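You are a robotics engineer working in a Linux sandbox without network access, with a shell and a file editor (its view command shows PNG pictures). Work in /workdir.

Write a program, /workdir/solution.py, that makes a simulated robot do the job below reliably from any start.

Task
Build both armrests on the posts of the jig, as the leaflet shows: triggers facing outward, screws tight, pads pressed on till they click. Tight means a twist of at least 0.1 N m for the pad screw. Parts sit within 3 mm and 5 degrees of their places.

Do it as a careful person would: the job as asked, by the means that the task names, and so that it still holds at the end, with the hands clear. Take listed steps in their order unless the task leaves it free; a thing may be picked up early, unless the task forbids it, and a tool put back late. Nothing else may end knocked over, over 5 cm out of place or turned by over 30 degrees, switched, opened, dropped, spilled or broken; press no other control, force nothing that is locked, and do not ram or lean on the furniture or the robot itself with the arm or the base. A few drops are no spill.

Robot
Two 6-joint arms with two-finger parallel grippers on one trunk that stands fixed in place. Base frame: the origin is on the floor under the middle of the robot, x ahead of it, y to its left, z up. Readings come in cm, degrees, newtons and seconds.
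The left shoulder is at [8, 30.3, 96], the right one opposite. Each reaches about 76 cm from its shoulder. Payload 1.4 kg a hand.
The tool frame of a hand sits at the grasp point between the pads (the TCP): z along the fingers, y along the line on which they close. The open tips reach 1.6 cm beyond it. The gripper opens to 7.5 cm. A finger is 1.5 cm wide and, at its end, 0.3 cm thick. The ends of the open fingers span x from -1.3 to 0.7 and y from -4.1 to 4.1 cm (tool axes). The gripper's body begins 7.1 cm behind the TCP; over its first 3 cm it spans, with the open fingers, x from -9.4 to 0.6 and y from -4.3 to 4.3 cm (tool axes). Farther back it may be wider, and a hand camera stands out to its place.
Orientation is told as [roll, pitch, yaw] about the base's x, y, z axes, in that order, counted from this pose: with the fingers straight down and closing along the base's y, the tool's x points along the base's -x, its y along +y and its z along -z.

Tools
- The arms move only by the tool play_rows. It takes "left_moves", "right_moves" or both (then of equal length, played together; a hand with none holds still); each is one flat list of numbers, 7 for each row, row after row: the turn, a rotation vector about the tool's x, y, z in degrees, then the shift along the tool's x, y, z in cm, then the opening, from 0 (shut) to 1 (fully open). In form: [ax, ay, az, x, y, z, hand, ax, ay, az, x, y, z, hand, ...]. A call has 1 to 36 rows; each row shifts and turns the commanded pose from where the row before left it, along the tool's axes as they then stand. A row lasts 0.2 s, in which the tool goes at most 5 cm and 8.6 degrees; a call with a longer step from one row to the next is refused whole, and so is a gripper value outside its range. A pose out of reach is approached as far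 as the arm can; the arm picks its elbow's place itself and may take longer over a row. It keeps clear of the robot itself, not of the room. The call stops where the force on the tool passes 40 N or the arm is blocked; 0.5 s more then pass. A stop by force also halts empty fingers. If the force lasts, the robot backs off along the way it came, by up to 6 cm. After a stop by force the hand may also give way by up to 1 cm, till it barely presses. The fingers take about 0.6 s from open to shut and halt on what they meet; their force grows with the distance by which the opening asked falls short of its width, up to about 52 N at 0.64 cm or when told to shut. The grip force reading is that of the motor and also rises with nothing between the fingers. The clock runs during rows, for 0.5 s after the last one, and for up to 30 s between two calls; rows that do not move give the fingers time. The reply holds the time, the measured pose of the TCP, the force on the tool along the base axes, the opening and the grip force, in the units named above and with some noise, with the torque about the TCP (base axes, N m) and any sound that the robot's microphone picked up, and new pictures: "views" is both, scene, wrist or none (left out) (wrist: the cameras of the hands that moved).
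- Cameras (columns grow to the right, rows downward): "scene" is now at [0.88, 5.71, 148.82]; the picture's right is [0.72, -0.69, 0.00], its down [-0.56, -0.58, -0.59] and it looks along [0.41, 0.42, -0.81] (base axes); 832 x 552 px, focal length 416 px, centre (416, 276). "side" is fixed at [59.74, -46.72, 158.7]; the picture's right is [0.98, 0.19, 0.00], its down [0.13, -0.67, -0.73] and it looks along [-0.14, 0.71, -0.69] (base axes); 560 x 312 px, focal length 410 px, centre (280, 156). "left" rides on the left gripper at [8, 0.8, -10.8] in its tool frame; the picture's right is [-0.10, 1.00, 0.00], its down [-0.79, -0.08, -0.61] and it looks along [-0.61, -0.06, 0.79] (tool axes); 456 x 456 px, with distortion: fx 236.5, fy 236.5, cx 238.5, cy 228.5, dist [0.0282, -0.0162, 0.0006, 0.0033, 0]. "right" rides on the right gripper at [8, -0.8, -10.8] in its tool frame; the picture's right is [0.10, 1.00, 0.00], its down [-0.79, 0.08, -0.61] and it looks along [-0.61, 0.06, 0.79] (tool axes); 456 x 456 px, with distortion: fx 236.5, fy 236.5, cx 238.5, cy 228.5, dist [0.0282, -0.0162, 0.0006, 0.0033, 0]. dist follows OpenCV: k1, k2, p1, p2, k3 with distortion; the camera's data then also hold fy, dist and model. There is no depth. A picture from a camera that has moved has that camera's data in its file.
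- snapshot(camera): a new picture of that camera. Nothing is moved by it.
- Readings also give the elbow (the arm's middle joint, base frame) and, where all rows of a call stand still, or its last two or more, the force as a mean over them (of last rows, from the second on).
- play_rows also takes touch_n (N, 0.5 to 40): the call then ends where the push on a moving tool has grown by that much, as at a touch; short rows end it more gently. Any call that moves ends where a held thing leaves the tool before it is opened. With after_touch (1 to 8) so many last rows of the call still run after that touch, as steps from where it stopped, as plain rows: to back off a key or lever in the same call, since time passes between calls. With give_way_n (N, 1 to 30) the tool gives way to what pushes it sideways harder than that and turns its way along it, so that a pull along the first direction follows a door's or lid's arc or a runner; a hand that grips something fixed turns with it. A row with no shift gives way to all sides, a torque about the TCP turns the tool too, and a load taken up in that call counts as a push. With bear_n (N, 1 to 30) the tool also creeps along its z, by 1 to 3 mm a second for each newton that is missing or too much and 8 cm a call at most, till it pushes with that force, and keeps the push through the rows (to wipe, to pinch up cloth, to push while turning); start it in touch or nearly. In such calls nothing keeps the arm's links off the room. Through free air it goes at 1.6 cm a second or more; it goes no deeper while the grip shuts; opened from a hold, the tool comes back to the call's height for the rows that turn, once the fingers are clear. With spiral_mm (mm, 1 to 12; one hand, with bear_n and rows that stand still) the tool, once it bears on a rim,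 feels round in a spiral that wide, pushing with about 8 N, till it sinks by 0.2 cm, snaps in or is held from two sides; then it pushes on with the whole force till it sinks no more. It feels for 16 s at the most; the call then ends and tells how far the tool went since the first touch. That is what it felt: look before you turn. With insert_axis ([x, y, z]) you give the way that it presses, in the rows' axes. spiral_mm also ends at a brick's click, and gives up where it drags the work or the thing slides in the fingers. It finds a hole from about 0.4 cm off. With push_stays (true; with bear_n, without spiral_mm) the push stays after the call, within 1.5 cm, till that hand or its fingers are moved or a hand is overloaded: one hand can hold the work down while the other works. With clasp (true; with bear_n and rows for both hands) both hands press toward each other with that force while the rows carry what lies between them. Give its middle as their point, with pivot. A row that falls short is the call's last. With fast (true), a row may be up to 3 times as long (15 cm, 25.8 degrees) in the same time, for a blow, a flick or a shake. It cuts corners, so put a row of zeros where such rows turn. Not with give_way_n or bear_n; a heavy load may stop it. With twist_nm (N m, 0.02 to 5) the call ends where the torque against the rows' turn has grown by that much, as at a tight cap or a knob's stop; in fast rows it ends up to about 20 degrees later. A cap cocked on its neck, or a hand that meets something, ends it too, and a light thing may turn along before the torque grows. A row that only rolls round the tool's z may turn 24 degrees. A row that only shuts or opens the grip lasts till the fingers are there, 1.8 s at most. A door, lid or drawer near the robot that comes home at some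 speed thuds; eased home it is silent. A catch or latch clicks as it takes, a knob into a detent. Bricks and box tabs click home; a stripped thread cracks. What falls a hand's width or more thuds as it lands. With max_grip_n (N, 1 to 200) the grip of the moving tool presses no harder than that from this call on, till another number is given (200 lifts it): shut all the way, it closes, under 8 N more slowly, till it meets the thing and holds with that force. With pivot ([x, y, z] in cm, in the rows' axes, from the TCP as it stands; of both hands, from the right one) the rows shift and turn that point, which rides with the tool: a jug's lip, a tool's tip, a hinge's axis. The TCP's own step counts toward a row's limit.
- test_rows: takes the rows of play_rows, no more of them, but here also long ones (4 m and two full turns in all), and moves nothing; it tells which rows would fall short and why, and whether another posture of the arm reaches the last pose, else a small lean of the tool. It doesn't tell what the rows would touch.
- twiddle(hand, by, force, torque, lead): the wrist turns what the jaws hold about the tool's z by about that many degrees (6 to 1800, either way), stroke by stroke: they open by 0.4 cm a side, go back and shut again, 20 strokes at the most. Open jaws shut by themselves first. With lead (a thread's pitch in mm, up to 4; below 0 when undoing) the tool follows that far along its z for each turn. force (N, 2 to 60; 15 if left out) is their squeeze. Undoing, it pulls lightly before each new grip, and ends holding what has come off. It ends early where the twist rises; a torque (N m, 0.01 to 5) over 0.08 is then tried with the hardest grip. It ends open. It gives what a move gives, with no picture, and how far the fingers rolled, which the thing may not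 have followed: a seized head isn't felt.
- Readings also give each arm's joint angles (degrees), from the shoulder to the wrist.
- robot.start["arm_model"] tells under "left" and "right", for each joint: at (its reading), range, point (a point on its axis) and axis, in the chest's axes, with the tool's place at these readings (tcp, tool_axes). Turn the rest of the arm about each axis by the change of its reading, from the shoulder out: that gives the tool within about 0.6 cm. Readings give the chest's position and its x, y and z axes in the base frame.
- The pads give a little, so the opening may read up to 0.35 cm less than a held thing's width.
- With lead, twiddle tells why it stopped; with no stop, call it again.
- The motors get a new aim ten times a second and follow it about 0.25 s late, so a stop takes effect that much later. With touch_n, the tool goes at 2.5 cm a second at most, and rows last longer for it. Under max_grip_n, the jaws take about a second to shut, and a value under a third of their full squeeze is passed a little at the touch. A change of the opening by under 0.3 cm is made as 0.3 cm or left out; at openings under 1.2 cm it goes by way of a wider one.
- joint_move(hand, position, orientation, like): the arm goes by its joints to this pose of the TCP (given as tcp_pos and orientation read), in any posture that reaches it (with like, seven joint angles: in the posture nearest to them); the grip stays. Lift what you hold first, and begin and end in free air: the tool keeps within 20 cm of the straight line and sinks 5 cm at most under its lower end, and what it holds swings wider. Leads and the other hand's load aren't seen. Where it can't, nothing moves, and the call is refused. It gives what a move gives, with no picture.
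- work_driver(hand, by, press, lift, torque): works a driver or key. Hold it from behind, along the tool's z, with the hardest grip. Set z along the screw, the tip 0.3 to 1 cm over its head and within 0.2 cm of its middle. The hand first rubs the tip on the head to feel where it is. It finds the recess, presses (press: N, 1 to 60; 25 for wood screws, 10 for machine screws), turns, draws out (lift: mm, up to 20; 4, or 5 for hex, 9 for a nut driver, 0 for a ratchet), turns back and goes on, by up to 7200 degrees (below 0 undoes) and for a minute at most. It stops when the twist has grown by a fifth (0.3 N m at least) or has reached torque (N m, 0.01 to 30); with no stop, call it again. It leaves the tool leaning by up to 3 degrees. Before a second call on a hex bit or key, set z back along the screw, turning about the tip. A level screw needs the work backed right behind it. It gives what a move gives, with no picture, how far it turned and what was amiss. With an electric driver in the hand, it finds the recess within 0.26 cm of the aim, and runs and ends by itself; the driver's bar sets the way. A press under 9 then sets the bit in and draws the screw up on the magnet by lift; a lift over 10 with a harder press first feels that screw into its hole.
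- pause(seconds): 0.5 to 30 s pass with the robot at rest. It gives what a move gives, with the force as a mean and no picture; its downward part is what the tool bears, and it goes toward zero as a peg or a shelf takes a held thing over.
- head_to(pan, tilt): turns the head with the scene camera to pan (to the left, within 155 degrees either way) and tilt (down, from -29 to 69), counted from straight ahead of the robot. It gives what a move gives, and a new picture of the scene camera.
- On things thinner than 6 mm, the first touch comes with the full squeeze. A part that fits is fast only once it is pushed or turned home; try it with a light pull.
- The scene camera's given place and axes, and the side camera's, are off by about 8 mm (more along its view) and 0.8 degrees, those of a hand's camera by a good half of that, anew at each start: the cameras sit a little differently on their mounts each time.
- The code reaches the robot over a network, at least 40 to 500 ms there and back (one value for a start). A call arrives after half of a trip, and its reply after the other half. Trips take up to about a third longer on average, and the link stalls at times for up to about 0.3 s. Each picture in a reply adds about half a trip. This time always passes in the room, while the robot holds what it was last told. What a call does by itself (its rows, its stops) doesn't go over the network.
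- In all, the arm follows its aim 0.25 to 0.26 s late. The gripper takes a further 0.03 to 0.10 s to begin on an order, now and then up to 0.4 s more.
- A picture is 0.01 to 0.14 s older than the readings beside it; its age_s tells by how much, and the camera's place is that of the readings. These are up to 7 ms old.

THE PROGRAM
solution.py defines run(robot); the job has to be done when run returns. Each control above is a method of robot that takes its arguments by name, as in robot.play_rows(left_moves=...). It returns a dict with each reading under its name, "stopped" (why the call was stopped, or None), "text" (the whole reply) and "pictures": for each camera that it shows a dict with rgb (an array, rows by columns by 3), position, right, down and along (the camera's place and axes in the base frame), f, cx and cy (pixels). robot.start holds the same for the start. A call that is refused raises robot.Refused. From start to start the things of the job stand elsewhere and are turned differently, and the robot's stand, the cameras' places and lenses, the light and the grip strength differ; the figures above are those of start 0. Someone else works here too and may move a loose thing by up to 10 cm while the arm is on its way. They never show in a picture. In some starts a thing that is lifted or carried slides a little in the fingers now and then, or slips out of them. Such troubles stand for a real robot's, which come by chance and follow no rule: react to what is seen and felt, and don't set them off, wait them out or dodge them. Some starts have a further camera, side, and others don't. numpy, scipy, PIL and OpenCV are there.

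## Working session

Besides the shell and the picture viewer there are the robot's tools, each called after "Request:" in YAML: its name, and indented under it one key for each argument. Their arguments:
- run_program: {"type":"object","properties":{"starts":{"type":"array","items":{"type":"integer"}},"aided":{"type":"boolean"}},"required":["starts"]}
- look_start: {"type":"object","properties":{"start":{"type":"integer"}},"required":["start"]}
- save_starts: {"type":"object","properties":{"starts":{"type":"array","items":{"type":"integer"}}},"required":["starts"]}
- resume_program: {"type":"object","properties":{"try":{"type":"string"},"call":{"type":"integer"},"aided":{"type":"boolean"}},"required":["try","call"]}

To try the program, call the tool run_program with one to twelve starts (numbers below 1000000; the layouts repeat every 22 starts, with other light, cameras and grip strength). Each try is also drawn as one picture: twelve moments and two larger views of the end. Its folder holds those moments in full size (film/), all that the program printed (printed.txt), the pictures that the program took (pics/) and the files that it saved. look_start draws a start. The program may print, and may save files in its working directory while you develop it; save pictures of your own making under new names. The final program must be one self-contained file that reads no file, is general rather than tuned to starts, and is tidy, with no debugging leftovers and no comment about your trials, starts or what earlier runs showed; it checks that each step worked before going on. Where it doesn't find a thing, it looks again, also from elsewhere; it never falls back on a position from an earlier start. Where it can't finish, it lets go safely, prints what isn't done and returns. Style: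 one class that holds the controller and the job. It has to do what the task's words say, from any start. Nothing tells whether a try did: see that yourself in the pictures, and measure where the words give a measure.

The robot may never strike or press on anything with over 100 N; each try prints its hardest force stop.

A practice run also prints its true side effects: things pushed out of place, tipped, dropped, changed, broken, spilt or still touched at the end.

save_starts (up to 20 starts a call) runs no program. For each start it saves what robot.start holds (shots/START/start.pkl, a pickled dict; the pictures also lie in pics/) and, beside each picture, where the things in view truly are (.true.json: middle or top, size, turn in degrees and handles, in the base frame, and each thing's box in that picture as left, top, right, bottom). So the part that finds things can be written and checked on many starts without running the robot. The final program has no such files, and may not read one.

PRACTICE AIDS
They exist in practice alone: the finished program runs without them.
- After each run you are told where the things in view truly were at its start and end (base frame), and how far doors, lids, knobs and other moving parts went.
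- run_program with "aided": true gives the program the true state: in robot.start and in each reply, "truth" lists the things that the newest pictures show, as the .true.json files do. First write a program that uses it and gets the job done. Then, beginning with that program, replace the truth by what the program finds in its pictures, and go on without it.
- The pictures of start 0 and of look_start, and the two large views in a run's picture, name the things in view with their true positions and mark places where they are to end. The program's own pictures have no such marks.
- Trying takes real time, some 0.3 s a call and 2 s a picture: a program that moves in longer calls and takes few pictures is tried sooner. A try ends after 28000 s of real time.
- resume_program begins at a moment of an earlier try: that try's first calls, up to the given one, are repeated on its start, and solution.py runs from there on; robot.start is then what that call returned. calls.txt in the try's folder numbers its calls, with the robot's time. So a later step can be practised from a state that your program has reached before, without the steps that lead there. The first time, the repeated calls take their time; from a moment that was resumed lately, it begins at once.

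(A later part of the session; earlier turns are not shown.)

```bash
cd /workdir && cat > t_h3.py <<'EOF'
from light import *
for r,n in (('073_start83',532),('073_start82',543),('073_start80',425),('073_start94',529),('073_start78',526),('073_start77',461)):
    L=light(r);h=[h for h in SIDES if L[n][3][h]['held']=='screw'][0];N=notes(r)
    k=[x for x in N if x[0]<=n and x[1].split()[0] in('probed','rubbed','probe')][-1][0]
    print(r,n,[x[1][:60] for x in N if k-2<=x[0]<=k and x[1].split()[0] in('probed','rubbed','probe')])
    for i in range(k-1,n+1):
        s=L[i][3][h];rows=np.reshape(L[i][1].get(h+'_moves',[]),(-1,7))
        T=forward(Record(side=SIDES[h],base=s['base']),s['q'])
        print('  ',i,len(rows),'aim-read',fmt(s['aim']-s['read']),'dread',fmt(s['read']-L[i-1][3][h]['read']),'z %.2f'%apply(T,FINGERTIPS)[2],'rows',np.round(rows[:,1],2) if len(rows)<8 else '')
EOF
python3 t_h3.py; grep -n "^FRICTION\|^BACKLASH\|^STIFFNESS\|^TREMOR\|^WRIST\|^FINGER \|^FINGER=" -A1 src/a_geo.py | cut -c1-220
```

```text
073_start83 532 ['rubbed [-0.03 0.26 1.03] [0.00 0.00] [-0.06 0.25 0.62]']
   528 0 aim-read [-0.04 0.08 0.24 0.23 -0.15 -0.03] dread [0.00 0.00 0.00 0.00 0.00 0.00] z 87.23 rows []
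   529 28 aim-read [-0.04 0.44 0.58 0.27 -0.03 -0.17] dread [-0.00 0.44 0.00 -0.22 0.08 0.16] z 86.79 rows 
   530 6 aim-read [0.01 -0.15 0.12 -0.44 0.35 -0.16] dread [-0.05 -0.18 0.12 -0.06 0.00 -0.02] z 86.87 rows [-2.62 -0.08 -0.07  0.    0.    1.18]
   531 6 aim-read [-0.01 -0.17 0.13 -0.61 0.36 -0.19] dread [0.01 -0.05 -0.00 0.17 -0.01 0.03] z 86.88 rows [-1.21 -0.06 -0.05 -0.   -0.    1.18]
   532 6 aim-read [0.01 0.71 -0.05 0.10 0.33 -0.22] dread [-0.02 -0.92 0.18 -0.60 0.03 0.03] z 87.91 rows [-1.12 -0.05 -0.05 -0.   -0.    1.18]
073_start82 543 ['probe 0.76 0.42 0 [-0.04 -0.06] 1.13', 'probe 0.76 0.44 0.20 [-0.05 -0.01] 1.13', 'probe 0.76 0.84 0.40 [-0.16 -0.23] 1.13', 'probed [0.05 -0.09 0.76] [0.15 -0.03]']
   541 6 aim-read [-0.09 0.59 0.19 0.05 -0.00 -0.00] dread [0.06 0.05 -0.03 -0.01 0.04 -0.02] z 87.25 rows [ 0.9   0.22  0.21 -0.   -0.   -0.97]
   542 6 aim-read [-0.10 0.36 0.19 0.16 0.22 -0.08] dread [0.01 0.51 -0.00 -0.11 -0.22 0.07] z 86.86 rows [ 0.67  0.29  0.28 -0.   -0.   -0.97]
   543 6 aim-read [-0.04 0.47 0.12 0.17 0.25 0.00] dread [-0.06 -0.82 0.06 -0.01 -0.03 -0.08] z 87.46 rows [-1.46 -0.1  -0.1  -0.   -0.    0.97]
073_start80 425 ['probe 1.13 0.96 0 [0.10 -0.11] 1.40', 'probe 1.13 1.08 0.20 [0.68 -0.18] 1.40', 'probed [-0.09 0.04 0.89] [-0.10 0.05]', 'probe 0.11 0.08 0 [-0.09 -0.01] 1.40']
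   423 6 aim-read [-0.06 0.10 0.91 -0.74 0.17 0.10] dread [0.11 0.26 -0.41 0.58 -0.07 -0.07] z 87.05 rows [ 1.27  0.1   0.1   0.    0.   -1.2 ]
   424 6 aim-read [-0.09 -0.12 0.70 -0.41 0.18 -0.09] dread [0.03 0.23 -0.20 -0.09 -0.01 0.18] z 86.96 rows [ 1.    0.03  0.03  0.    0.   -1.2 ]
   425 6 aim-read [-0.02 0.12 0.97 -0.66 0.18 -0.11] dread [-0.07 -0.30 -0.47 0.25 0.00 0.02] z 87.48 rows [-1.34 -0.04 -0.04 -0.   -0.    1.21]
073_start94 529 ['rubbed [-0.11 0.09 1.08] [0.00 0.00] [-0.15 -0.03 0.61]']
   526 0 aim-read [0.02 0.78 0.33 0.46 -0.06 -0.05] dread [0.00 0.00 0.00 0.00 0.00 0.00] z 87.30 rows []
   527 28 aim-read [0.16 0.15 0.28 1.62 0.32 -0.06] dread [-0.13 0.31 0.37 -0.40 -0.53 0.03] z 86.86 rows 
   528 6 aim-read [0.15 -0.30 -0.03 0.53 0.47 -0.11] dread [0.00 -0.04 -0.00 -0.03 0.03 0.03] z 86.87 rows [-2.56 -0.09 -0.09  0.    0.    0.97]
   529 6 aim-read [0.09 0.53 -0.14 0.47 0.40 -0.15] dread [0.06 -0.83 0.11 0.03 0.07 0.04] z 87.57 rows [-1.02 -0.09 -0.08  0.    0.    1.07]
073_start78 526 ['probe 1.07 0.79 0 [0.03 0.02] 1.03', 'probe 1.07 0.94 0.20 [-0.18 0.02] 1.03', 'probe 1.07 1.28 0.40 [-0.48 -0.09] 1.03', 'probed [-0.13 0.01 0.63] [-0.02 -0.07]']
   521 6 aim-read [0.03 0.31 -0.02 0.19 -0.05 -0.10] dread [-0.08 0.25 -0.03 -0.21 0.00 0.01] z 87.24 rows [ 0.77  0.19  0.18  0.    0.   -0.91]
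   522 6 aim-read [0.09 0.15 -0.02 0.49 0.07 -0.13] dread [-0.05 0.47 0.01 -0.30 -0.11 0.03] z 86.90 rows [ 0.81  0.21  0.2   0.    0.   -0.91]
   523 6 aim-read [0.10 -0.33 -0.02 0.49 -0.03 -0.12] dread [-0.01 0.01 -0.01 0.00 0.10 -0.01] z 86.90 rows [-1.2  -0.1  -0.09 -0.   -0.    0.92]
   524 6 aim-read [-0.05 -0.27 -0.09 0.60 -0.06 -0.14] dread [0.16 -0.06 0.07 -0.11 0.03 0.01] z 86.89 rows [-0.95 -0.1  -0.09  0.    0.    1.03]
   525 6 aim-read [0.07 -0.18 -0.23 0.56 0.04 -0.12] dread [-0.12 -0.11 0.14 -0.06 -0.10 -0.01] z 86.91 rows [-1.17 -0.1  -0.09  0.    0.    1.14]
   526 6 aim-read [0.09 0.47 -0.21 0.12 0.07 -0.09] dread [-0.02 -0.74 -0.02 0.38 -0.03 -0.03] z 87.47 rows [-1.25 -0.09 -0.09 -0.   -0.    1.21]
073_start77 461 ['rubbed [-0.03 0.04 1.13] [0.00 0.00] [-0.03 -0.04 0.86]']
   459 0 aim-read [-0.05 0.53 -0.03 0.33 -0.17 -0.11] dread [0.00 0.00 0.00 0.00 0.00 0.00] z 87.16 rows []
   460 28 aim-read [0.03 0.22 0.36 1.03 -0.04 -0.11] dread [-0.08 0.28 -0.06 0.17 -0.13 -0.00] z 86.86 rows 
   461 6 aim-read [0.16 0.18 -0.09 0.03 0.13 -0.10] dread [-0.13 -0.43 0.12 -0.10 0.03 -0.00] z 87.17 rows [-2.78 -0.06 -0.06 -0.   -0.    1.12]
89:STIFFNESS = np.radians([80, 80, 80, 10, 10, 10])
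90-SWEEP = np.array([0.8, 0.8, 0.6, 0.3, 0.25, 0.15])
--
92:BACKLASH = np.array([0.14, 0.02, 0, 0, 0.01, 0.05])
93-SHOULDER_SAG = np.array([0, 0, -0.15, 0, -0.55, 0])
--
103:FRICTION_PLAY = np.array([0.22, 0.1, 0.28, 0.35, 0.3, 0.3])
104:FRICTION_BY_REACH = np.array([0, 0.016, 0, 0, 0, 0])
105:WRIST = np.arange(6) > 2
106:TREMOR = [1.0, 0.9, 0.8, 0.65, 0.5, 0.4, 0, 0]
107-
--
168:FINGER = finger_beads()
169-GRIPPER = np.vstack([beads([x, -3.4, -7.9], [x, 3.4, -7.9], 4, 1.1) for x in (-0.3, -3, -5.8, -8.6)] + [
```

```bash
cd /workdir && cat > t_vio.py <<'EOF'
from light import *
import re
rows=[]
for r in runs(*sys.argv[1:]):
    N=notes(r);L=light(r)
    for j,(n,l) in enumerate(N):
        if l.startswith('down'):
            h=[h for h in SIDES if L[n][3][h]['held']=='screw']
            if not h: continue
            h=h[0]
            m=next((x[0] for x in N[j:] if x[1].startswith('INSERTED')),None)
            if m is None: continue
            S0=[t for i in range(n-25,n+1) if L[i][2].get('pictures') for t in L[i][2].get('truth',[]) if t['name']=='pad screw' and t['centre'][2]>86.55]
            S=[t for i in (m-1,m) for t in L[i][2].get('truth',[]) if t['name']=='pad screw' and S0 and norm(np.array(t['centre'][:2])-S0[-1]['centre'][:2])<2.5]
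            if not S: print(r,n,'none');continue
            s=L[n][3][h];arm=Record(side=SIDES[h],base=s['base']);T=forward(arm,s['q'])
            turn=(S[0]['yaw']-S0[-1]['yaw']+180)%360-180
            miss=np.array(re.findall(r'-?[\d.]+',l),float)
            lat=(np.cross(T[:3,1],[0,0,1]))
            rows.append((abs(turn),r[5:8]+r[-2:] if 0 else r[:3]+'_'+r[-2:],n,'miss',fmt(miss),'wr',fmt((s['aim']-s['read'])[3:]),S[0]['centre'][2],S[0]['tilt']))
rows.sort(key=first,reverse=True)
print(len(rows),np.percentile([x[0] for x in rows],[25,50,75,90]))
for x in rows[:26]: print(*x)
EOF
python3 t_vio.py 070 073
```

```text
070_start72 641 none
86 [ 0.   1.   2.  11.5]
145.0 073_81 556 miss [0.05 -0.13 0.84] wr [0.08 -0.01 -0.03] 86.5 60
69.0 073_87 519 miss [-0.10 0.11 0.85] wr [0.10 -0.08 -0.03] 86.5 65
51.0 073_82 543 miss [0.00 -0.18 1.37] wr [0.17 0.25 0.00] 86.5 66
47.0 070_73 598 miss [0.06 0.01 0.87] wr [0.50 0.14 -0.03] 86.3 0
22.0 073_83 532 miss [0.11 0.08 1.74] wr [0.10 0.33 -0.22] 86.5 67
21.0 073_81 598 miss [0.03 -0.11 0.77] wr [0.01 -0.03 -0.08] 86.3 0
19.0 073_87 671 miss [-0.04 -0.23 0.85] wr [0.22 0.02 -0.25] 86.3 0
13.0 070_76 521 miss [0.01 -0.04 0.76] wr [0.65 0.01 0.03] 86.3 0
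12.0 073_81 511 miss [0.07 -0.04 0.86] wr [0.43 -0.04 -0.03] 86.3 0
11.0 070_71 509 miss [-0.03 0.05 0.70] wr [1.20 -0.13 -0.02] 86.3 0
10.0 073_82 512 miss [0.03 -0.13 0.98] wr [0.31 -0.30 -0.01] 86.3 0
9.0 070_67 442 miss [-0.15 -0.14 0.81] wr [0.32 -0.12 0.03] 86.3 0
9.0 070_69 496 miss [-0.12 0.28 0.73] wr [0.49 -0.06 -0.19] 86.3 0
9.0 070_70 599 miss [-0.06 0.03 0.87] wr [0.15 -0.03 -0.03] 86.3 0
7.0 070_74 464 miss [0.03 -0.05 0.73] wr [0.35 0.20 -0.11] 86.3 0
6.0 073_85 530 miss [0.05 -0.13 0.89] wr [0.18 -0.10 -0.05] 86.3 0
6.0 073_85 707 miss [0.02 0.04 1.07] wr [-0.29 0.13 -0.19] 86.3 0
3.0 070_74 580 miss [0.05 -0.02 0.82] wr [0.76 -0.02 -0.15] 86.3 0
3.0 073_77 461 miss [0.05 0.03 1.17] wr [0.03 0.13 -0.10] 86.3 0
3.0 073_77 556 miss [0.00 0.03 0.77] wr [-0.12 0.02 -0.08] 86.3 0
3.0 073_82 390 miss [0.08 -0.06 0.72] wr [-0.18 0.26 0.03] 86.3 0
2.0 070_69 461 miss [0.02 -0.11 0.82] wr [-0.03 -0.08 0.01] 86.3 0
2.0 073_77 614 miss [0.03 -0.04 0.94] wr [-0.09 0.01 -0.09] 86.3 0
2.0 073_79 561 miss [0.02 -0.04 0.91] wr [0.06 -0.11 -0.02] 86.3 0
2.0 073_92 637 miss [0.17 -0.16 0.85] wr [0.21 -0.08 -0.04] 86.3 0
1.0 070_67 491 miss [-0.01 0.10 0.94] wr [0.38 0.01 -0.07] 86.3 0
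```

```bash
cd /workdir && cat > rel_code.py <<'EOF'
def ease(size):
    aim=arm.read.copy();aim[:3]=arm.aim[:3]
    D.play(arm,[aim+(-1)**k*s*size*np.array([0,0,0,1,1,0]) for k,s in enumerate([1,1,1,.85,.7,.55,.4,.25,0,0])])
    D.note('eased',size,D.miss(arm,seat),arm.aim-arm.read)
D.note('miss',D.miss(arm,seat),arm.aim-arm.read)
ease(1.5);ease(1.5)
arm.held=None;D.jaws(arm,arm.width+.5);show('open')
EOF
cat > rr.sh <<'EOF'
d=$(ls -d runs/0* | tail -1); sed "s/('col[^)]*), //" $d/notes.txt | cut -c1-300
EOF
```

```text
(no output)
```

Request:
resume_program:
  try: "073_start81"
  call: 556
  aided: true

```text
start 81: the program ran to its end; ended at 1672 s after 5 calls; force stops 0; side effects: none; picture: runs/079_start81/film.png
truly, at the start (base frame, cm): arm column middle [53.0, 12.6, 78.2], turned -160.0 degrees; height trigger middle [28.6, 18.0, 74.8], turned -32.0 degrees; trigger spring middle [37.9, 25.6, 74.9], turned 23.0 degrees; pad plate middle [51.2, 24.0, 74.5], turned -90.0 degrees; arm column middle [44.3, -20.6, 78.2], turned 93.0 degrees; height trigger middle [31.6, -25.9, 74.8], turned 36.0 degrees; trigger spring middle [32.3, -20.9, 74.9], turned 37.0 degrees; pad plate middle [53.4, -29.0, 74.5], turned -87.0 degrees; pad screw middle [59.8, -19.1, 74.4], turned -14.0 degrees; pad screw middle [48.5, 3.3, 74.4], turned 9.0 degrees; arm pad middle [53.7, 39.2, 75.4], turned -43.0 degrees; pad screw middle [46.9, 23.7, 74.7], turned 77.0 degrees; pad screw middle [37.8, -15.6, 74.4], turned 172.0 degrees; arm pad middle [40.6, -40.0, 75.4], turned -109.0 degrees; short gas lift middle [36.6, 71.5, 84.1], turned -90.0 degrees; cross screwdriver middle [55.5, 70.2, 84.1], turned -90.0 degrees
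truly, at the end (base frame, cm): arm column middle [55.6, -10.0, 81.7], turned -91.0 degrees; height trigger middle [55.5, -11.4, 85.1], turned -90.0 degrees; trigger spring middle [55.6, 4.1, 85.8], turned -7.0 degrees; pad plate middle [55.7, 4.1, 86.4], turned -89.0 degrees; arm column middle [55.6, 4.0, 81.7], turned 91.0 degrees; trigger spring middle [55.5, -10.1, 85.8], turned -17.0 degrees; pad plate middle [55.5, -10.1, 86.4], turned -91.0 degrees; pad screw middle [59.2, 4.0, 86.3], turned -174.0 degrees; pad screw middle [59.2, -10.1, 86.3], turned -173.0 degrees; arm pad middle [53.7, 39.2, 75.4], turned -43.0 degrees; pad screw middle [27.8, -10.8, 74.4], turned -153.0 degrees; pad screw middle [52.0, -10.0, 86.3], turned 165.0 degrees; arm pad middle [40.6, -40.0, 75.4], turned -109.0 degrees; way bar (green end pushed in: it drives in; red: o middle [69.5, -18.8, 84.8], slid to 0.5 (shut -0.5, open 0.5); electric cross screwdriver middle [70.0, -18.8, 89.9], turned -90.0 degrees; electric cross screwdriver shaft middle [70.1, -18.8, 79.5], turned to 0.0 degrees (shut 0.0, open 360.0)
truly, parts that move: way bar (green end pushed in: it drives in; red: o slides from -5 (shut) to 5 (open) mm: 5 at the start, 5 to 5 on the way, 5 at the end; electric cross screwdriver shaft turns from 0 (shut) to 360 (open) degrees: 0 at the start, 0 to 0 on the way, 0 at the end
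```

```bash
cd /workdir && sh rr.sh
```

```text
556 miss [0.06 -0.17 0.82] [0.06 0.05 -0.13 0.04 -0.01 -0.03]
557 eased 1.50 [-0.03 -0.08 0.88] [0.17 -0.01 -0.10 0.26 0.13 -0.10]
558 eased 1.50 [-0.03 -0.08 0.87] [0.05 -0.02 -0.10 -0.01 0.00 0.04]
561 SHOW open tips [50 -11 87] w 1.44 [] [('pla', [55.5, -10.1, 86.4], -91.0, 0), ('scr', [59.2, -10.1, 86.3], -173.0, 0), ('scr', [52.0, -10.0, 86.3], 165.0, 0)]
561 END t=1672 real=15 cpu=1
```

```bash
cd /workdir && cat src/b3_vision.py && grep -n "def clutter" -A32 src/b4_detect.py && grep -n "screw" src/b2_models.py && cat t_in.py
```

```text
# ---------------------------------------------------------------- fitting models to pictures

def body(kind, pose, parent=None, sigma=None):
    """Something with a pose, given in its parent's frame; sigma says how far a fit may shift and turn it."""
    return Record(kind=kind, pose=pose, usual=pose, parent=parent, sigma=sigma, step=np.zeros(6), loose=False, sure=False, tries=0)


def world(item):
    pose = item.pose @ from_step(item.step) if item.step.any() else item.pose
    return pose if item.parent is None else world(item.parent) @ pose


def lineage(item):
    return [] if item is None else [item] + lineage(item.parent)


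def finger_bodies(hand, opening):
    return [body(kind, np.diag([1, side, 1, 1]) @ shift(y=opening / 2), hand) for kind in ('finger', 'finger base') for side in (1, -1)]


def picture_pose(picture):
    u, _, vt = np.linalg.svd(np.array([picture['right'], picture['down'], picture['along']], float).T)
    pose = shift(*picture['position'])
    pose[:3, :3] = u @ vt
    return pose


def against_mat(rgb):
    """Logarithms of red by green, blue by green and green, counted from the colour of the mat."""
    red, green, blue = np.moveaxis(np.log(rgb + 8), 2, 0)
    colour = np.dstack([red - green, blue - green, green])
    some = colour[::4, ::4].reshape(-1, 3)
    some = some[(abs(some - [-0.15, -0.15, 5]) < [0.27, 0.22, 0.9]).all(1)]
    if len(some) < 50:
        return colour - np.float32([-0.17, -0.15, 5])
    some = some[some[:, 0] < np.percentile(some[:, 0], 4) + 0.11]
    return colour - np.median(some[abs(some[:, 0] - np.percentile(some[:, 0], 35)) < 0.03], axis=0)


def make_view(picture, camera, robot_parts):
    rgb = cv2.GaussianBlur(picture['rgb'].astype(np.float32), (0, 0), 0.6)
    grey = rgb.mean(2, keepdims=True)
    tint = (rgb[..., 0] - rgb[..., 1]) / (rgb[..., 0] + rgb[..., 1] + 25)
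    return Record(rgb=rgb, image=2.5 * (rgb - grey) + 0.58 * grey, tint=tint, colour=against_mat(rgb),
                  camera=camera, robot_parts=robot_parts,
                  focal=np.array([picture['f'], picture.get('fy', picture['f'])]),
                  centre=np.array([picture['cx'], picture['cy']]), dist=np.array(picture.get('dist', np.zeros(5))))


def distort(view, xy):
    k, x, y = view.dist, xy[..., 0], xy[..., 1]
    r = np.minimum(x * x + y * y, 2.5)
    gain = 1 + r * (k[0] + r * (k[1] + r * k[4]))
    return np.stack([x * gain + 2 * k[2] * x * y + k[3] * (r + 2 * x * x), y * gain + k[2] * (r + 2 * y * y) + 2 * k[3] * x * y], -1)


def pixels(view, points):
    """Pixels of points that are given in the camera's frame."""
    return distort(view, points[..., :2] / np.maximum(points[..., 2:], 1e-3)) * view.focal + view.centre


def project(view, points):
    return pixels(view, apply(inv(world(view.camera)), points))


def on_plane(view, uv, height):
    """Where the rays through pixels meet a level plane."""
    xy = seen = (np.asarray(uv, float) - view.centre) / view.focal
    for _ in range(4):
        xy = xy + seen - distort(view, xy)
    eye = world(view.camera)
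    rays = xy @ eye[:3, :2].T + eye[:3, 2]
    return eye[:3, 3] + rays * (height - eye[2, 3]) / np.minimum(rays[..., 2:], -1e-3)


def hidden(points, eye, blockers):
    """Which points a solid piece hides from the eye; blockers are pairs of a body and a margin."""
    blocked = np.zeros(len(points), bool)
    for item, margin in blockers:
        frame = inv(world(item))
        start = apply(frame, points)
        ray = apply(frame, eye) - start
        length = norm(ray)
        ray /= length[:, None]
        for part in MODELS[item.kind]:
            if part.planes is not None:
                along = np.clip(((part.centre - start) * ray).sum(1), 0, length)
                near = np.nonzero(~blocked & (norm(start + ray * along[:, None] - part.centre) < part.radius + 0.3))[0]
                if len(near):
                    rate = ray[near] @ part.planes[:, :3].T + 1e-9
                    meet = (margin - part.planes[:, 3] - start[near] @ part.planes[:, :3].T) / rate
                    enter = np.where(rate < 0, meet, 0).max(1)
                    leave = np.where(rate > 0, meet, np.inf).min(1)
                    blocked[near] = (leave > np.maximum(enter, 0.1)) & (enter < length[near])
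    return blocked


def outline_points(view, item, others):
    """Points along the visible outlines of a body's pieces, with the outward normals in the picture."""
    eye, pose = world(view.camera), world(item)
    local = inv(eye) @ pose
    points, normals, sources, shadows = [np.zeros((0, 3))], [np.zeros((0, 2))], [np.zeros((0, 4))], []
    for index, part in enumerate(MODELS[item.kind]):
        corners = apply(local, part.points)
        if not part.outline or corners[:, 2].min() < 1.5:
            continue
        flat_corners = corners[:, :2] / corners[:, 2:] * view.focal
        ring = cv2.convexHull(flat_corners.astype(np.float32), returnPoints=False)[:, 0]
        ring = np.r_[ring, ring[0]]
        sides = np.diff(flat_corners[ring], axis=0)
        if part.outline == 'rim':
            shadows.append((index, flat_corners[ring[:-1]], unit(sides)[:, ::-1] * [1, -1]))
        ends = np.r_[0, np.cumsum(norm(sides))]
        if ends[-1] < 12:
            continue
        count = int(np.clip(ends[-1] / 3, 8, 6 * np.sqrt(ends[-1])))
        at = (np.arange(count) + 0.5) * ends[-1] / count
        before, k, after = (np.searchsorted(ends, (at + d) % ends[-1], 'right') - 1 for d in (-1.2, 0, 1.2))
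        smooth = (unit(sides[before]) * unit(sides[after])).sum(1) > 0.55
        share = ((at - ends[k]) / (ends[k + 1] - ends[k]))[:, None]
        points.append((part.points[ring[k]] * (1 - share) + part.points[ring[k + 1]] * share)[smooth])
        normals.append((unit(sides[k])[:, ::-1] * [1, -1])[smooth])
        sources.append(np.c_[np.full(count, index), ring[k], ring[k + 1], share][smooth])
    points, normals, sources = map(np.vstack, (points, normals, sources))
    seen = apply(local, points)
    uv = pixels(view, seen)
    keep = (uv > 2).all(1) & (uv < np.array(view.rgb.shape[1::-1]) - 3).all(1)
    outside = seen[:, :2] / seen[:, 2:] * view.focal + normals
    for _, corners, outward in shadows:
        keep &= ~np.isin(sources[:, 0], [index for index, *_ in shadows]) | (((outside[:, None] - corners) * outward).sum(2).max(1) > 0)
    blockers = [(other, -0.04) for other in others] + [(part, -0.04 if part is item else 0.1) for part in view.robot_parts]
    keep[keep] = ~hidden(apply(pose, points[keep]), eye[:3, 3], blockers)
    return points[keep], normals[keep], uv[keep], sources[keep]


def edge_profiles(image, uv, normals, reach):
    """Edge strength along each normal, in steps of half a pixel from -reach to reach."""
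    offsets = np.arange(-2 * reach - 1, 2 * reach + 2) / 2
    lines = uv[:, None] + normals[:, None] * offsets[:, None]
    across = normals[:, None, ::-1] * [1, -1]
    colours = sum(cv2.remap(image, (lines + side * across).astype(np.float32), None, cv2.INTER_LINEAR,
                            borderMode=cv2.BORDER_REPLICATE) for side in (-0.8, 0, 0.8)) / 3
    change = colours[:, 2:] - colours[:, :-2]
    return 4 * abs(change) if image.ndim == 2 else norm(change) / (colours.mean((1, 2))[:, None] + 30)


def edge_strength(view, item, uv, normals, reach):
    """Shiny things go by their tint where they lie on the mat, and elsewhere by their outermost edge."""
    if item.kind not in SHINY:
        return edge_profiles(view.image, uv, normals, reach)
    if world(item)[2, 3] < TABLE + 0.62 and item.loose:
        return edge_profiles(view.tint, uv, normals, reach)
    wide = edge_profiles(view.image, uv, normals, reach + 3)
    peaks = np.where((wide >= np.roll(wide, 1, 1)) & (wide >= np.roll(wide, -1, 1)), wide, 0)
    outer = np.max([np.roll(peaks, -k, 1) for k in range(3, 7)], 0)
    return (wide * np.where(outer > np.maximum(0.05, 0.3 * wide), 0.15, 1))[:, 6:-6]


def find_edges(view, item, uv, normals, reach, slide):
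    """Offsets along the normals to the nearest clear edges, and their weights. Slide lets the outline move as a whole first."""
    strength = edge_strength(view, item, uv, normals, reach + slide)
    offsets = np.arange(strength.shape[1]) / 2 - reach - slide
    clear = np.minimum(strength, 0.08 + 0.15 * strength)
    rows, expected = np.arange(len(uv)), np.zeros(len(uv))
    if slide:
        moves = np.array([m for m in itertools.product(np.arange(-slide, slide + 0.5), repeat=2) if np.hypot(*m) <= slide])
        scores = clear[rows, np.rint(2 * (moves @ normals.T + reach + slide)).astype(int)].mean(1)
        expected = normals @ moves[(scores * (1 - 0.1 * norm(moves) / slide)).argmax()]
    peak = (strength[:, 1:-1] >= strength[:, :-2]) & (strength[:, 1:-1] >= strength[:, 2:])
    distance = (offsets[1:-1] - expected[:, None]) / reach
    score = peak * clear[:, 1:-1] * np.exp(-1.4 * distance ** 2) * (abs(distance) <= 1)
    k = score.argmax(1) + 1
    a, b, c = strength[rows, k - 1], strength[rows, k], strength[rows, k + 1]
    found = offsets[k] + 0.5 * np.clip((a - c) / (2 * (a - 2 * b + c) - 1e-9), -0.5, 0.5)
    return found, np.where(score.max(1) > 0, np.clip((b - 0.02) / 0.08, 0, 1), 0)


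def edge_slopes(view, spots, normals):
    """For points on an outline, how many pixels it moves along its normal for each cm that the point moves."""
    eye = world(view.camera)
    seen = apply(inv(eye), spots)
    return np.c_[normals, -(normals * seen[:, :2]).sum(1) / seen[:, 2]] * view.focal[0] / seen[:, 2:] @ eye[:3, :3].T


def information(view, item, others):
    """How well a view tells the shifts and turns of a body, along the body's own axes."""
    points, normals, _, _ = outline_points(view, item, others)
    slopes = edge_slopes(view, apply(world(item), points), normals) @ world(item)[:3, :3]
    jacobian = np.c_[slopes, np.radians(np.cross(points, slopes))]
    jacobian -= jacobian.sum(0) / (len(points) + 6)
    return jacobian.T @ jacobian / (0.4 + len(points) / 100)


def step_slopes(view, item, points, normals, free):
    """For points on a body's outline, how many pixels it moves along its normal with each step of the free bodies."""
    spots = apply(world(item), points)
    slope, columns = edge_slopes(view, spots, normals), [np.zeros((len(spots), 0))]
    for b in free:
        sign, frame = (b in lineage(item)) - (b in lineage(view.camera)), world(b)
        columns += [sign * slope @ frame[:3, :3], sign * np.radians(np.cross(spots - frame[:3, 3], slope)) @ frame[:3, :3]]
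    return np.hstack(columns)


def search(sightings, others, free, spread=2.0, reach=16, count=120):
    """Let the outlines snap to edges from many first guesses at the free bodies' steps, and keep the best outcome."""
    sigma, slopes, profiles, shares = np.concatenate([b.sigma for b in free]), [], [], []
    for view, item in sightings:
        points, normals, uv, _ = outline_points(view, item, others)
        if len(uv):
            slopes.append(step_slopes(view, item, points, normals, free) * sigma)
            profiles.append(edge_strength(view, item, uv, normals, reach))
            shares.append(np.full(len(uv), 1 / np.sqrt(1 + len(uv) / 50)))
    if not slopes:
        return
    slopes, strength, shares = np.vstack(slopes), np.vstack(profiles), np.concatenate(shares)
    peaks = (strength >= np.roll(strength, 1, 1)) * (strength >= np.roll(strength, -1, 1)) * np.clip((strength - 0.02) / 0.08, 0, 0.85 + strength)
    offsets, rows = np.arange(strength.shape[1]) / 2 - reach, np.arange(len(slopes))
    steps = np.random.default_rng(0).normal(size=(count, len(sigma))) * np.linspace(0, 1.5 * spread, count)[:, None]
    for width in (5, 4, 3, 2, 2, 1.5, 1.5):
        lures = peaks[:, None] * np.float32(np.exp(-1.4 * ((offsets - offsets[:, None]) / width) ** 2))
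        at = np.rint(2 * (steps @ slopes.T + reach)).astype(int).clip(0, len(offsets) - 1)
        found, weights = offsets[lures.argmax(2)[rows, at]], lures.max(2)[rows, at] * shares
        scores = weights.sum(1) - 5 * np.log(1 + (steps ** 2).sum(1) / 5)
        weighted = slopes.T * weights[:, None]
        steps = np.linalg.solve(weighted @ slopes + np.eye(len(sigma)) / spread, weighted @ found[..., None])[..., 0]
    for b, step in zip(free, (steps[scores.argmax()] * sigma).reshape(-1, 6)):
        b.step = b.step + step


def fit(sightings, others, reaches=(4, 3, 2, 2), slide=0):
    """Move the free bodies till the outlines of each (view, body) pair lie on edges. Leaves each one's covariance.

    Returns for each pair how many outline points are in view and the share of them that lies on an edge."""
    free = []
    for view, item in sightings:
        free += [b for b in lineage(view.camera) + lineage(item) if b.sigma is not None and b not in free]
    prior = np.concatenate([np.broadcast_to(b.sigma, 6) for b in free] + [np.zeros(0)]) ** -2.0
    for stage, reach in enumerate(reaches):
        measured = []
        for view, item in sightings:
            points, normals, uv, _ = outline_points(view, item, others)
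            found, weights = find_edges(view, item, uv, normals, reach, slide * (stage == 0)) if len(uv) else (np.zeros(0),) * 2
            measured.append((points, normals, (uv * normals).sum(1) + found, weights))
        for repeat in range(3):
            normal_matrix = np.diag(prior)
            pull = prior * np.concatenate([b.step for b in free] + [np.zeros(0)])
            results = []
            for (view, item), (points, normals, targets, weights) in zip(sightings, measured):
                miss = (project(view, apply(world(item), points)) * normals).sum(1) - targets
                jacobian = step_slopes(view, item, points, normals, free)
                scale = 0.25 * reach + (slide if stage == repeat == 0 else 0)
                w = weights / (1 + (miss / scale) ** 2) / 0.6 ** 2
                # Blur and glare widen or narrow a whole outline a little; that says nothing of its distance.
                swell = w @ jacobian / (w.sum() + 0.25 ** -2)
                normal_matrix += jacobian.T @ (jacobian * w[:, None]) - np.outer(w @ jacobian, swell)
                pull += jacobian.T @ (w * miss) - swell * (w @ miss)
                results.append((len(miss), ((abs(miss) < 1) * (weights > 0.15)).sum() / max(len(miss), 1)))
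            covariance = np.linalg.inv(normal_matrix)
            for k, (b, change) in enumerate(zip(free, (covariance @ pull).reshape(-1, 6))):
                b.step = b.step - change
                b.covariance = covariance[6 * k:6 * k + 6, 6 * k:6 * k + 6]
    return np.array(results)


def overall(results):
    """Of the outline points of several sightings together, the share that lies on edges."""
    return results[:, 0] @ results[:, 1] / max(results[:, 0].sum(), 1)


def accept(item):
    """Take a fitted step over into a body's pose."""
    item.pose, item.step = item.pose @ from_step(item.step), np.zeros(6)

140:def clutter(view, plate, others):
141-    """How strongly something stands out against the floor of a plate, and where along the plate that is."""
142-    x, y = np.meshgrid(np.arange(-1.6, 1.65, 0.1), np.arange(-6.8, 6.85, 0.1))
143-    floor = np.c_[x.ravel(), y.ravel(), np.full(x.size, 0.2)]
144-    grey = brightness(view, plate.pose, floor).reshape(x.shape)
145-    plain = np.minimum(np.hypot(x, y) - 0.72, np.hypot(x, abs(y) - 3.6) - 0.41) > 0.25
146-    plain &= in_view(view, apply(plate.pose, floor), others, 0.3).reshape(x.shape)
147-    odd = plain * np.minimum(abs(grey - median_filter(grey, (55, 1), mode='mirror')), 0.5)
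148-    odd = cv2.GaussianBlur(odd, (0, 0), 3.5, borderType=cv2.BORDER_CONSTANT)
149-    return odd.max(), y.ravel()[odd.argmax()]
150-
151-
152-def patches(view, mask, least, height):
153-    """For each patch of at least so many pixels in a mask, where its rays meet a level plane."""
154-    _, labels, stats, _ = cv2.connectedComponentsWithStats(mask.astype(np.uint8))
155-    return [on_plane(view, np.argwhere(labels == k)[:, ::-1], height) for k in np.nonzero(stats[1:, 4] >= least)[0] + 1]
156-
157-
158-def zone(pose, *boxes):
159-    """Room that the arms keep out of."""
160-    item = body('block', pose)
161-    item.boxes = boxes
162-    return item
58:SHINY = ('spring', 'screw')
72:    'screw': [piece(rod(0, 0, 0, 0.32, 0.47), disc(0, 0, 0.44, 0.2), outline='rim'),
from off2 import *
import re
for r in sys.argv[1:]:
    r=r.replace('_','_start');L=readlog(r);N=[l.split() for l in open('runs/%s/notes.txt'%r) if l[:1].isdigit()]
    ck=None;out=[];done=set()
    for w in N:
        if w[1]=='CHECKPOINT' and w[2].isdigit(): ck=w[2]
        if w[1]=='MOVE': mv=w
        if w[1]=='INSERTED' and w[2]=='screw' and w[0] not in done:
            n=int(w[0]);done.add(w[0]);D=load('runs/%s/state_%s.pkl'%(r,ck));h='left' if 'left' in mv else 'right';arm=D.arms[h]
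            m=re.search(r'\((-?1), (.*?)\)',' '.join(mv));post=[p for p in D.posts if p.side==int(m[1])][0];seat=D.seats('screw',post,float(m[2]))[0]
            t=body('screw',np.eye(4));t.loose=True;t.seat=seat;D.things.append(t);restore(D,L,n,[n-1,n]);got=[]
            D.note=lambda *a,**k:got.append(a)
            res=D.inspect(t,D.views(arm,D.other(arm)),seat.host.pose@seat.offset@shift(z=.68),0)
            fixed=[x for x in D.things if not x.loose and x.kind in ('jig','column','trigger','plate')]
            out.append('%d:%.2f/%.2f'%(n,res[0],got[0][3][fixed.index(post.parts['plate'])]))
    print(r,*out)
```

```bash
cd /workdir && cat > t_cut.py <<'EOF'
# cut out the screw inspections into small pickles
from off2 import *
import re
os.makedirs('insp',exist_ok=True)
for r in sys.argv[1:]:
  for d in sorted(glob.glob('runs/%s_*'%r)):
    r=d[5:]
    if not os.path.exists(d+'/log.pkl'): continue
    N=[l.split() for l in open('runs/%s/notes.txt'%r) if l[:1].isdigit()]
    if not any(w[1:3]==['INSERTED','screw'] for w in N): continue
    L=readlog(r);ck=None;done=set()
    for w in N:
        if w[1]=='CHECKPOINT' and w[2].isdigit(): ck=w[2]
        if w[1]=='MOVE': mv=w
        if w[1]=='INSERTED' and w[2]=='screw' and w[0] not in done:
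            n=int(w[0]);done.add(w[0]);h='left' if 'left' in mv else 'right'
            m=re.search(r'\((-?1), (.*?)\)',' '.join(mv))
            if not m: continue
            pickle.dump(dict(run=r,n=n,ck=ck,h=h,side=int(m[1]),hole=float(m[2]),L={i:L[i] for i in(n-1,n)}),open('insp/%s_%04d.pkl'%(r,n),'wb'))
    del L
EOF
time python3 t_cut.py 070 073; ls insp | wc -l
cat > t_in2.py <<'EOF'
from off2 import *
from multiprocessing import Pool
def setup(f):
    c=pickle.load(open(f,'rb'));D=load('runs/%s/state_%s.pkl'%(c['run'],c['ck']));arm=D.arms[c['h']]
    post=[p for p in D.posts if p.side==c['side']][0];seat=D.seats('screw',post,c['hole'])[0]
    t=body('screw',np.eye(4));t.loose=True;t.seat=seat;D.things.append(t);n=c['n'];restore(D,c['L'],n,[n-1,n]);D.note=lambda *a,**k:None
    T=[x for i in(n-1,n) for x in c['L'][i][2].get('truth',[])];C=[x for x in T if x['name']=='arm column' and x['centre'][2]>81]
    place=seat.host.pose@seat.offset
    col=min(C,key=lambda x:norm(np.array(x['centre'][:2])-seat.host.pose[:2,3]));spot=np.array(col['centre'][:2])+(place-seat.host.pose)[:2,3]
    S=[x for x in T if x['name']=='pad screw' and norm(x['centre'][:2]-spot)<2.5 and x['centre'][2]>85]
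    return D,arm,seat,t,place,S and (S[0]['centre'][2],S[0]['tilt'],np.round(S[0]['centre'][:2]-spot,1))
def one(f):
    D,arm,seat,t,place,S=setup(f);views=D.views(arm,D.other(arm))
    if len(D.reply['pictures'])<2: return
    t0=time.time();share,pose=D.inspect(t,views,place@shift(z=.68),0)
    for v in views: v.hand.pose,v.hand.step,v.hand.sigma=world(v.hand),np.zeros(6),None
    others=[x for x in D.things if x is not t]
    def test(guess,pivot,sig):
        part=loosened('screw',guess,sig,pivot);r=fit([(v,part) for v in views],others+[part],(4,3,2,2));return overall(r),r
    st=test(place@shift(z=.68),place@shift(z=.68),[.1,.1,.1,2,2,2])
    ly=max((test(place@rot(Z,a)@rot(Y,65)@shift(z=1.4),place,[.15,.15,.1,8,8,8])+(a,) for a in range(0,360,20)),key=first)
    return (st[0]-ly[0],f[5:-4].replace('_start','_'),'%.2f'%share,'st %.2f'%st[0],fmt(st[1]),'ly %.2f'%ly[0],fmt(ly[1]),ly[2],S,'%.1fs'%(time.time()-t0))
if __name__=='__main__':
    def safe(f):
        try: return one(f)
        except Exception as e: return None
    R=sorted([r for r in Pool(2).map(safe,sorted(glob.glob('insp/*.pkl'))) if r],key=first)
    print(len(R))
    for k,r in enumerate(R):
        if k<22 or not r[-2] or r[-2][1]>5: print('%.2f'%r[0],*r[1:])
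EOF
time python3 t_in2.py
```

```text
91
91
-0.31 073_81_0560 0.52 st 0.39 [18 0.39 10 0.40] ly 0.70 [16 0.69 14 0.71] 280 (86.5, 60, array([-0.6, -0.1])) 1.0s
-0.29 073_80_0429 0.48 st 0.38 [18 0.39 11 0.36] ly 0.67 [12 0.75 18 0.61] 160 (86.5, 66, array([-0.2, -0.4])) 0.9s
-0.26 073_82_0547 0.48 st 0.38 [18 0.33 8.00 0.50] ly 0.65 [17 0.71 14 0.57] 80 (86.5, 66, array([-0.3,  0.3])) 1.0s
-0.25 073_84_0681 0.73 st 0.52 [16 0.50 9.00 0.56] ly 0.77 [22 0.77 4.00 0.75] 180 (86.3, 0, array([ 0.1, -0.1])) 1.0s
-0.22 070_72_0645 0.00 st 0.40 [18 0.33 12 0.50] ly 0.62 [24 0.58 13 0.69] 300 [] 0.9s
-0.20 073_87_0523 0.71 st 0.48 [18 0.50 9.00 0.44] ly 0.69 [23 0.65 12 0.75] 280 (86.5, 65, array([ 0.4, -0.1])) 1.0s
-0.19 073_94_0360 0.62 st 0.50 [17 0.65 11 0.27] ly 0.69 [24 0.67 8.00 0.75] 160 (86.3, 0, array([-0.,  0.])) 1.0s
-0.18 073_83_0539 0.50 st 0.50 [12 0.25 10 0.80] ly 0.68 [19 0.58 9.00 0.89] 80 (86.5, 67, array([-0.6, -0.1])) 1.0s
-0.12 073_83_0536 0.55 st 0.59 [22 0.50 10 0.80] ly 0.72 [27 0.63 12 0.92] 200 (86.5, 67, array([-0.6, -0.1])) 0.9s
-0.12 073_81_0477 0.57 st 0.60 [18 0.44 12 0.83] ly 0.72 [22 0.73 10 0.70] 220 (86.3, 0, array([0., 0.])) 1.0s
-0.10 070_70_0603 0.62 st 0.54 [18 0.44 10 0.70] ly 0.63 [23 0.57 15 0.73] 0 (86.3, 0, array([0. , 0.1])) 1.0s
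-0.09 073_83_0434 0.65 st 0.62 [19 0.47 10 0.90] ly 0.71 [25 0.60 13 0.92] 160 (86.3, 0, array([ 0. , -0.1])) 1.0s
-0.07 073_83_0577 0.74 st 0.71 [19 0.58 15 0.87] ly 0.77 [11 0.91 20 0.70] 180 (86.3, 0, array([-0.,  0.])) 0.9s
-0.07 070_71_0475 0.69 st 0.60 [18 0.50 12 0.75] ly 0.67 [21 0.76 15 0.53] 280 (86.3, 0, array([-0.,  0.])) 1.0s
-0.07 070_71_0513 0.59 st 0.55 [17 0.53 16 0.56] ly 0.61 [12 0.75 24 0.54] 200 (86.3, 0, array([-0.,  0.])) 0.9s
-0.06 070_72_0599 0.61 st 0.57 [16 0.50 7.00 0.71] ly 0.63 [22 0.59 13 0.69] 220 (86.3, 0, array([0., 0.])) 0.9s
-0.06 070_72_0687 0.00 st 0.63 [18 0.56 9.00 0.78] ly 0.69 [23 0.78 9.00 0.44] 140 (86.3, 0, array([-0.,  0.])) 0.9s
-0.04 073_80_0396 0.79 st 0.64 [16 0.75 9.00 0.44] ly 0.68 [22 0.73 12 0.58] 260 (86.3, 0, array([-0., -0.])) 1.0s
-0.01 073_81_0602 0.70 st 0.74 [18 0.67 16 0.81] ly 0.75 [21 0.76 11 0.73] 0 (86.3, 0, array([-0. , -0.1])) 0.9s
-0.01 073_84_0544 0.56 st 0.62 [18 0.61 8.00 0.62] ly 0.63 [20 0.75 7.00 0.29] 180 (86.3, 0, array([ 0., -0.])) 0.9s
-0.01 070_74_0528 0.80 st 0.68 [21 0.67 10 0.70] ly 0.69 [20 0.70 9.00 0.67] 80 (86.3, 0, array([-0. ,  0.1])) 0.9s
-0.01 070_69_0500 0.59 st 0.67 [20 0.65 10 0.70] ly 0.68 [20 0.70 14 0.64] 260 (86.3, 0, array([-0.,  0.])) 0.9s
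0.00 073_82_0550 0.54 st 0.50 [17 0.53 7.00 0.43] ly 0.50 [26 0.38 14 0.71] 80 (86.5, 66, array([-0.3,  0.3])) 0.9s
real	0m7.507s
user	0m2.730s
sys	0m2.865s

real	0m49.728s
user	1m29.852s
sys	0m1.324s
```

```bash
cd /workdir && cat > t_in3.py <<'EOF'
from t_in2 import *
from vis0 import tile
ims=[];lab=[]
for f in sys.argv[1:]:
    r,s,n=f.split('_');D,arm,seat,t,place,S=setup('insp/%s_start%s_%04d.pkl'%(r,s,int(n)));views=D.views(arm,D.other(arm))
    D.inspect(t,views,place@shift(z=.68),0)
    for v in views:
        ims.append(overlay(v,[],box=around(v,place[:3,3]+[0,0,.4],36),sc=3,gam=.9));lab.append('%s %s'%(f[4:],S and S[1]))
tile(ims,6,labels=lab)
EOF
python3 t_in3.py 073_81_560 073_80_429 073_82_547 073_87_523 073_83_536 073_83_539 073_84_681 073_94_360 073_81_477 070_70_603 073_83_434 073_83_577 070_71_475 070_71_513 070_72_599
```

```text
(no output)
```

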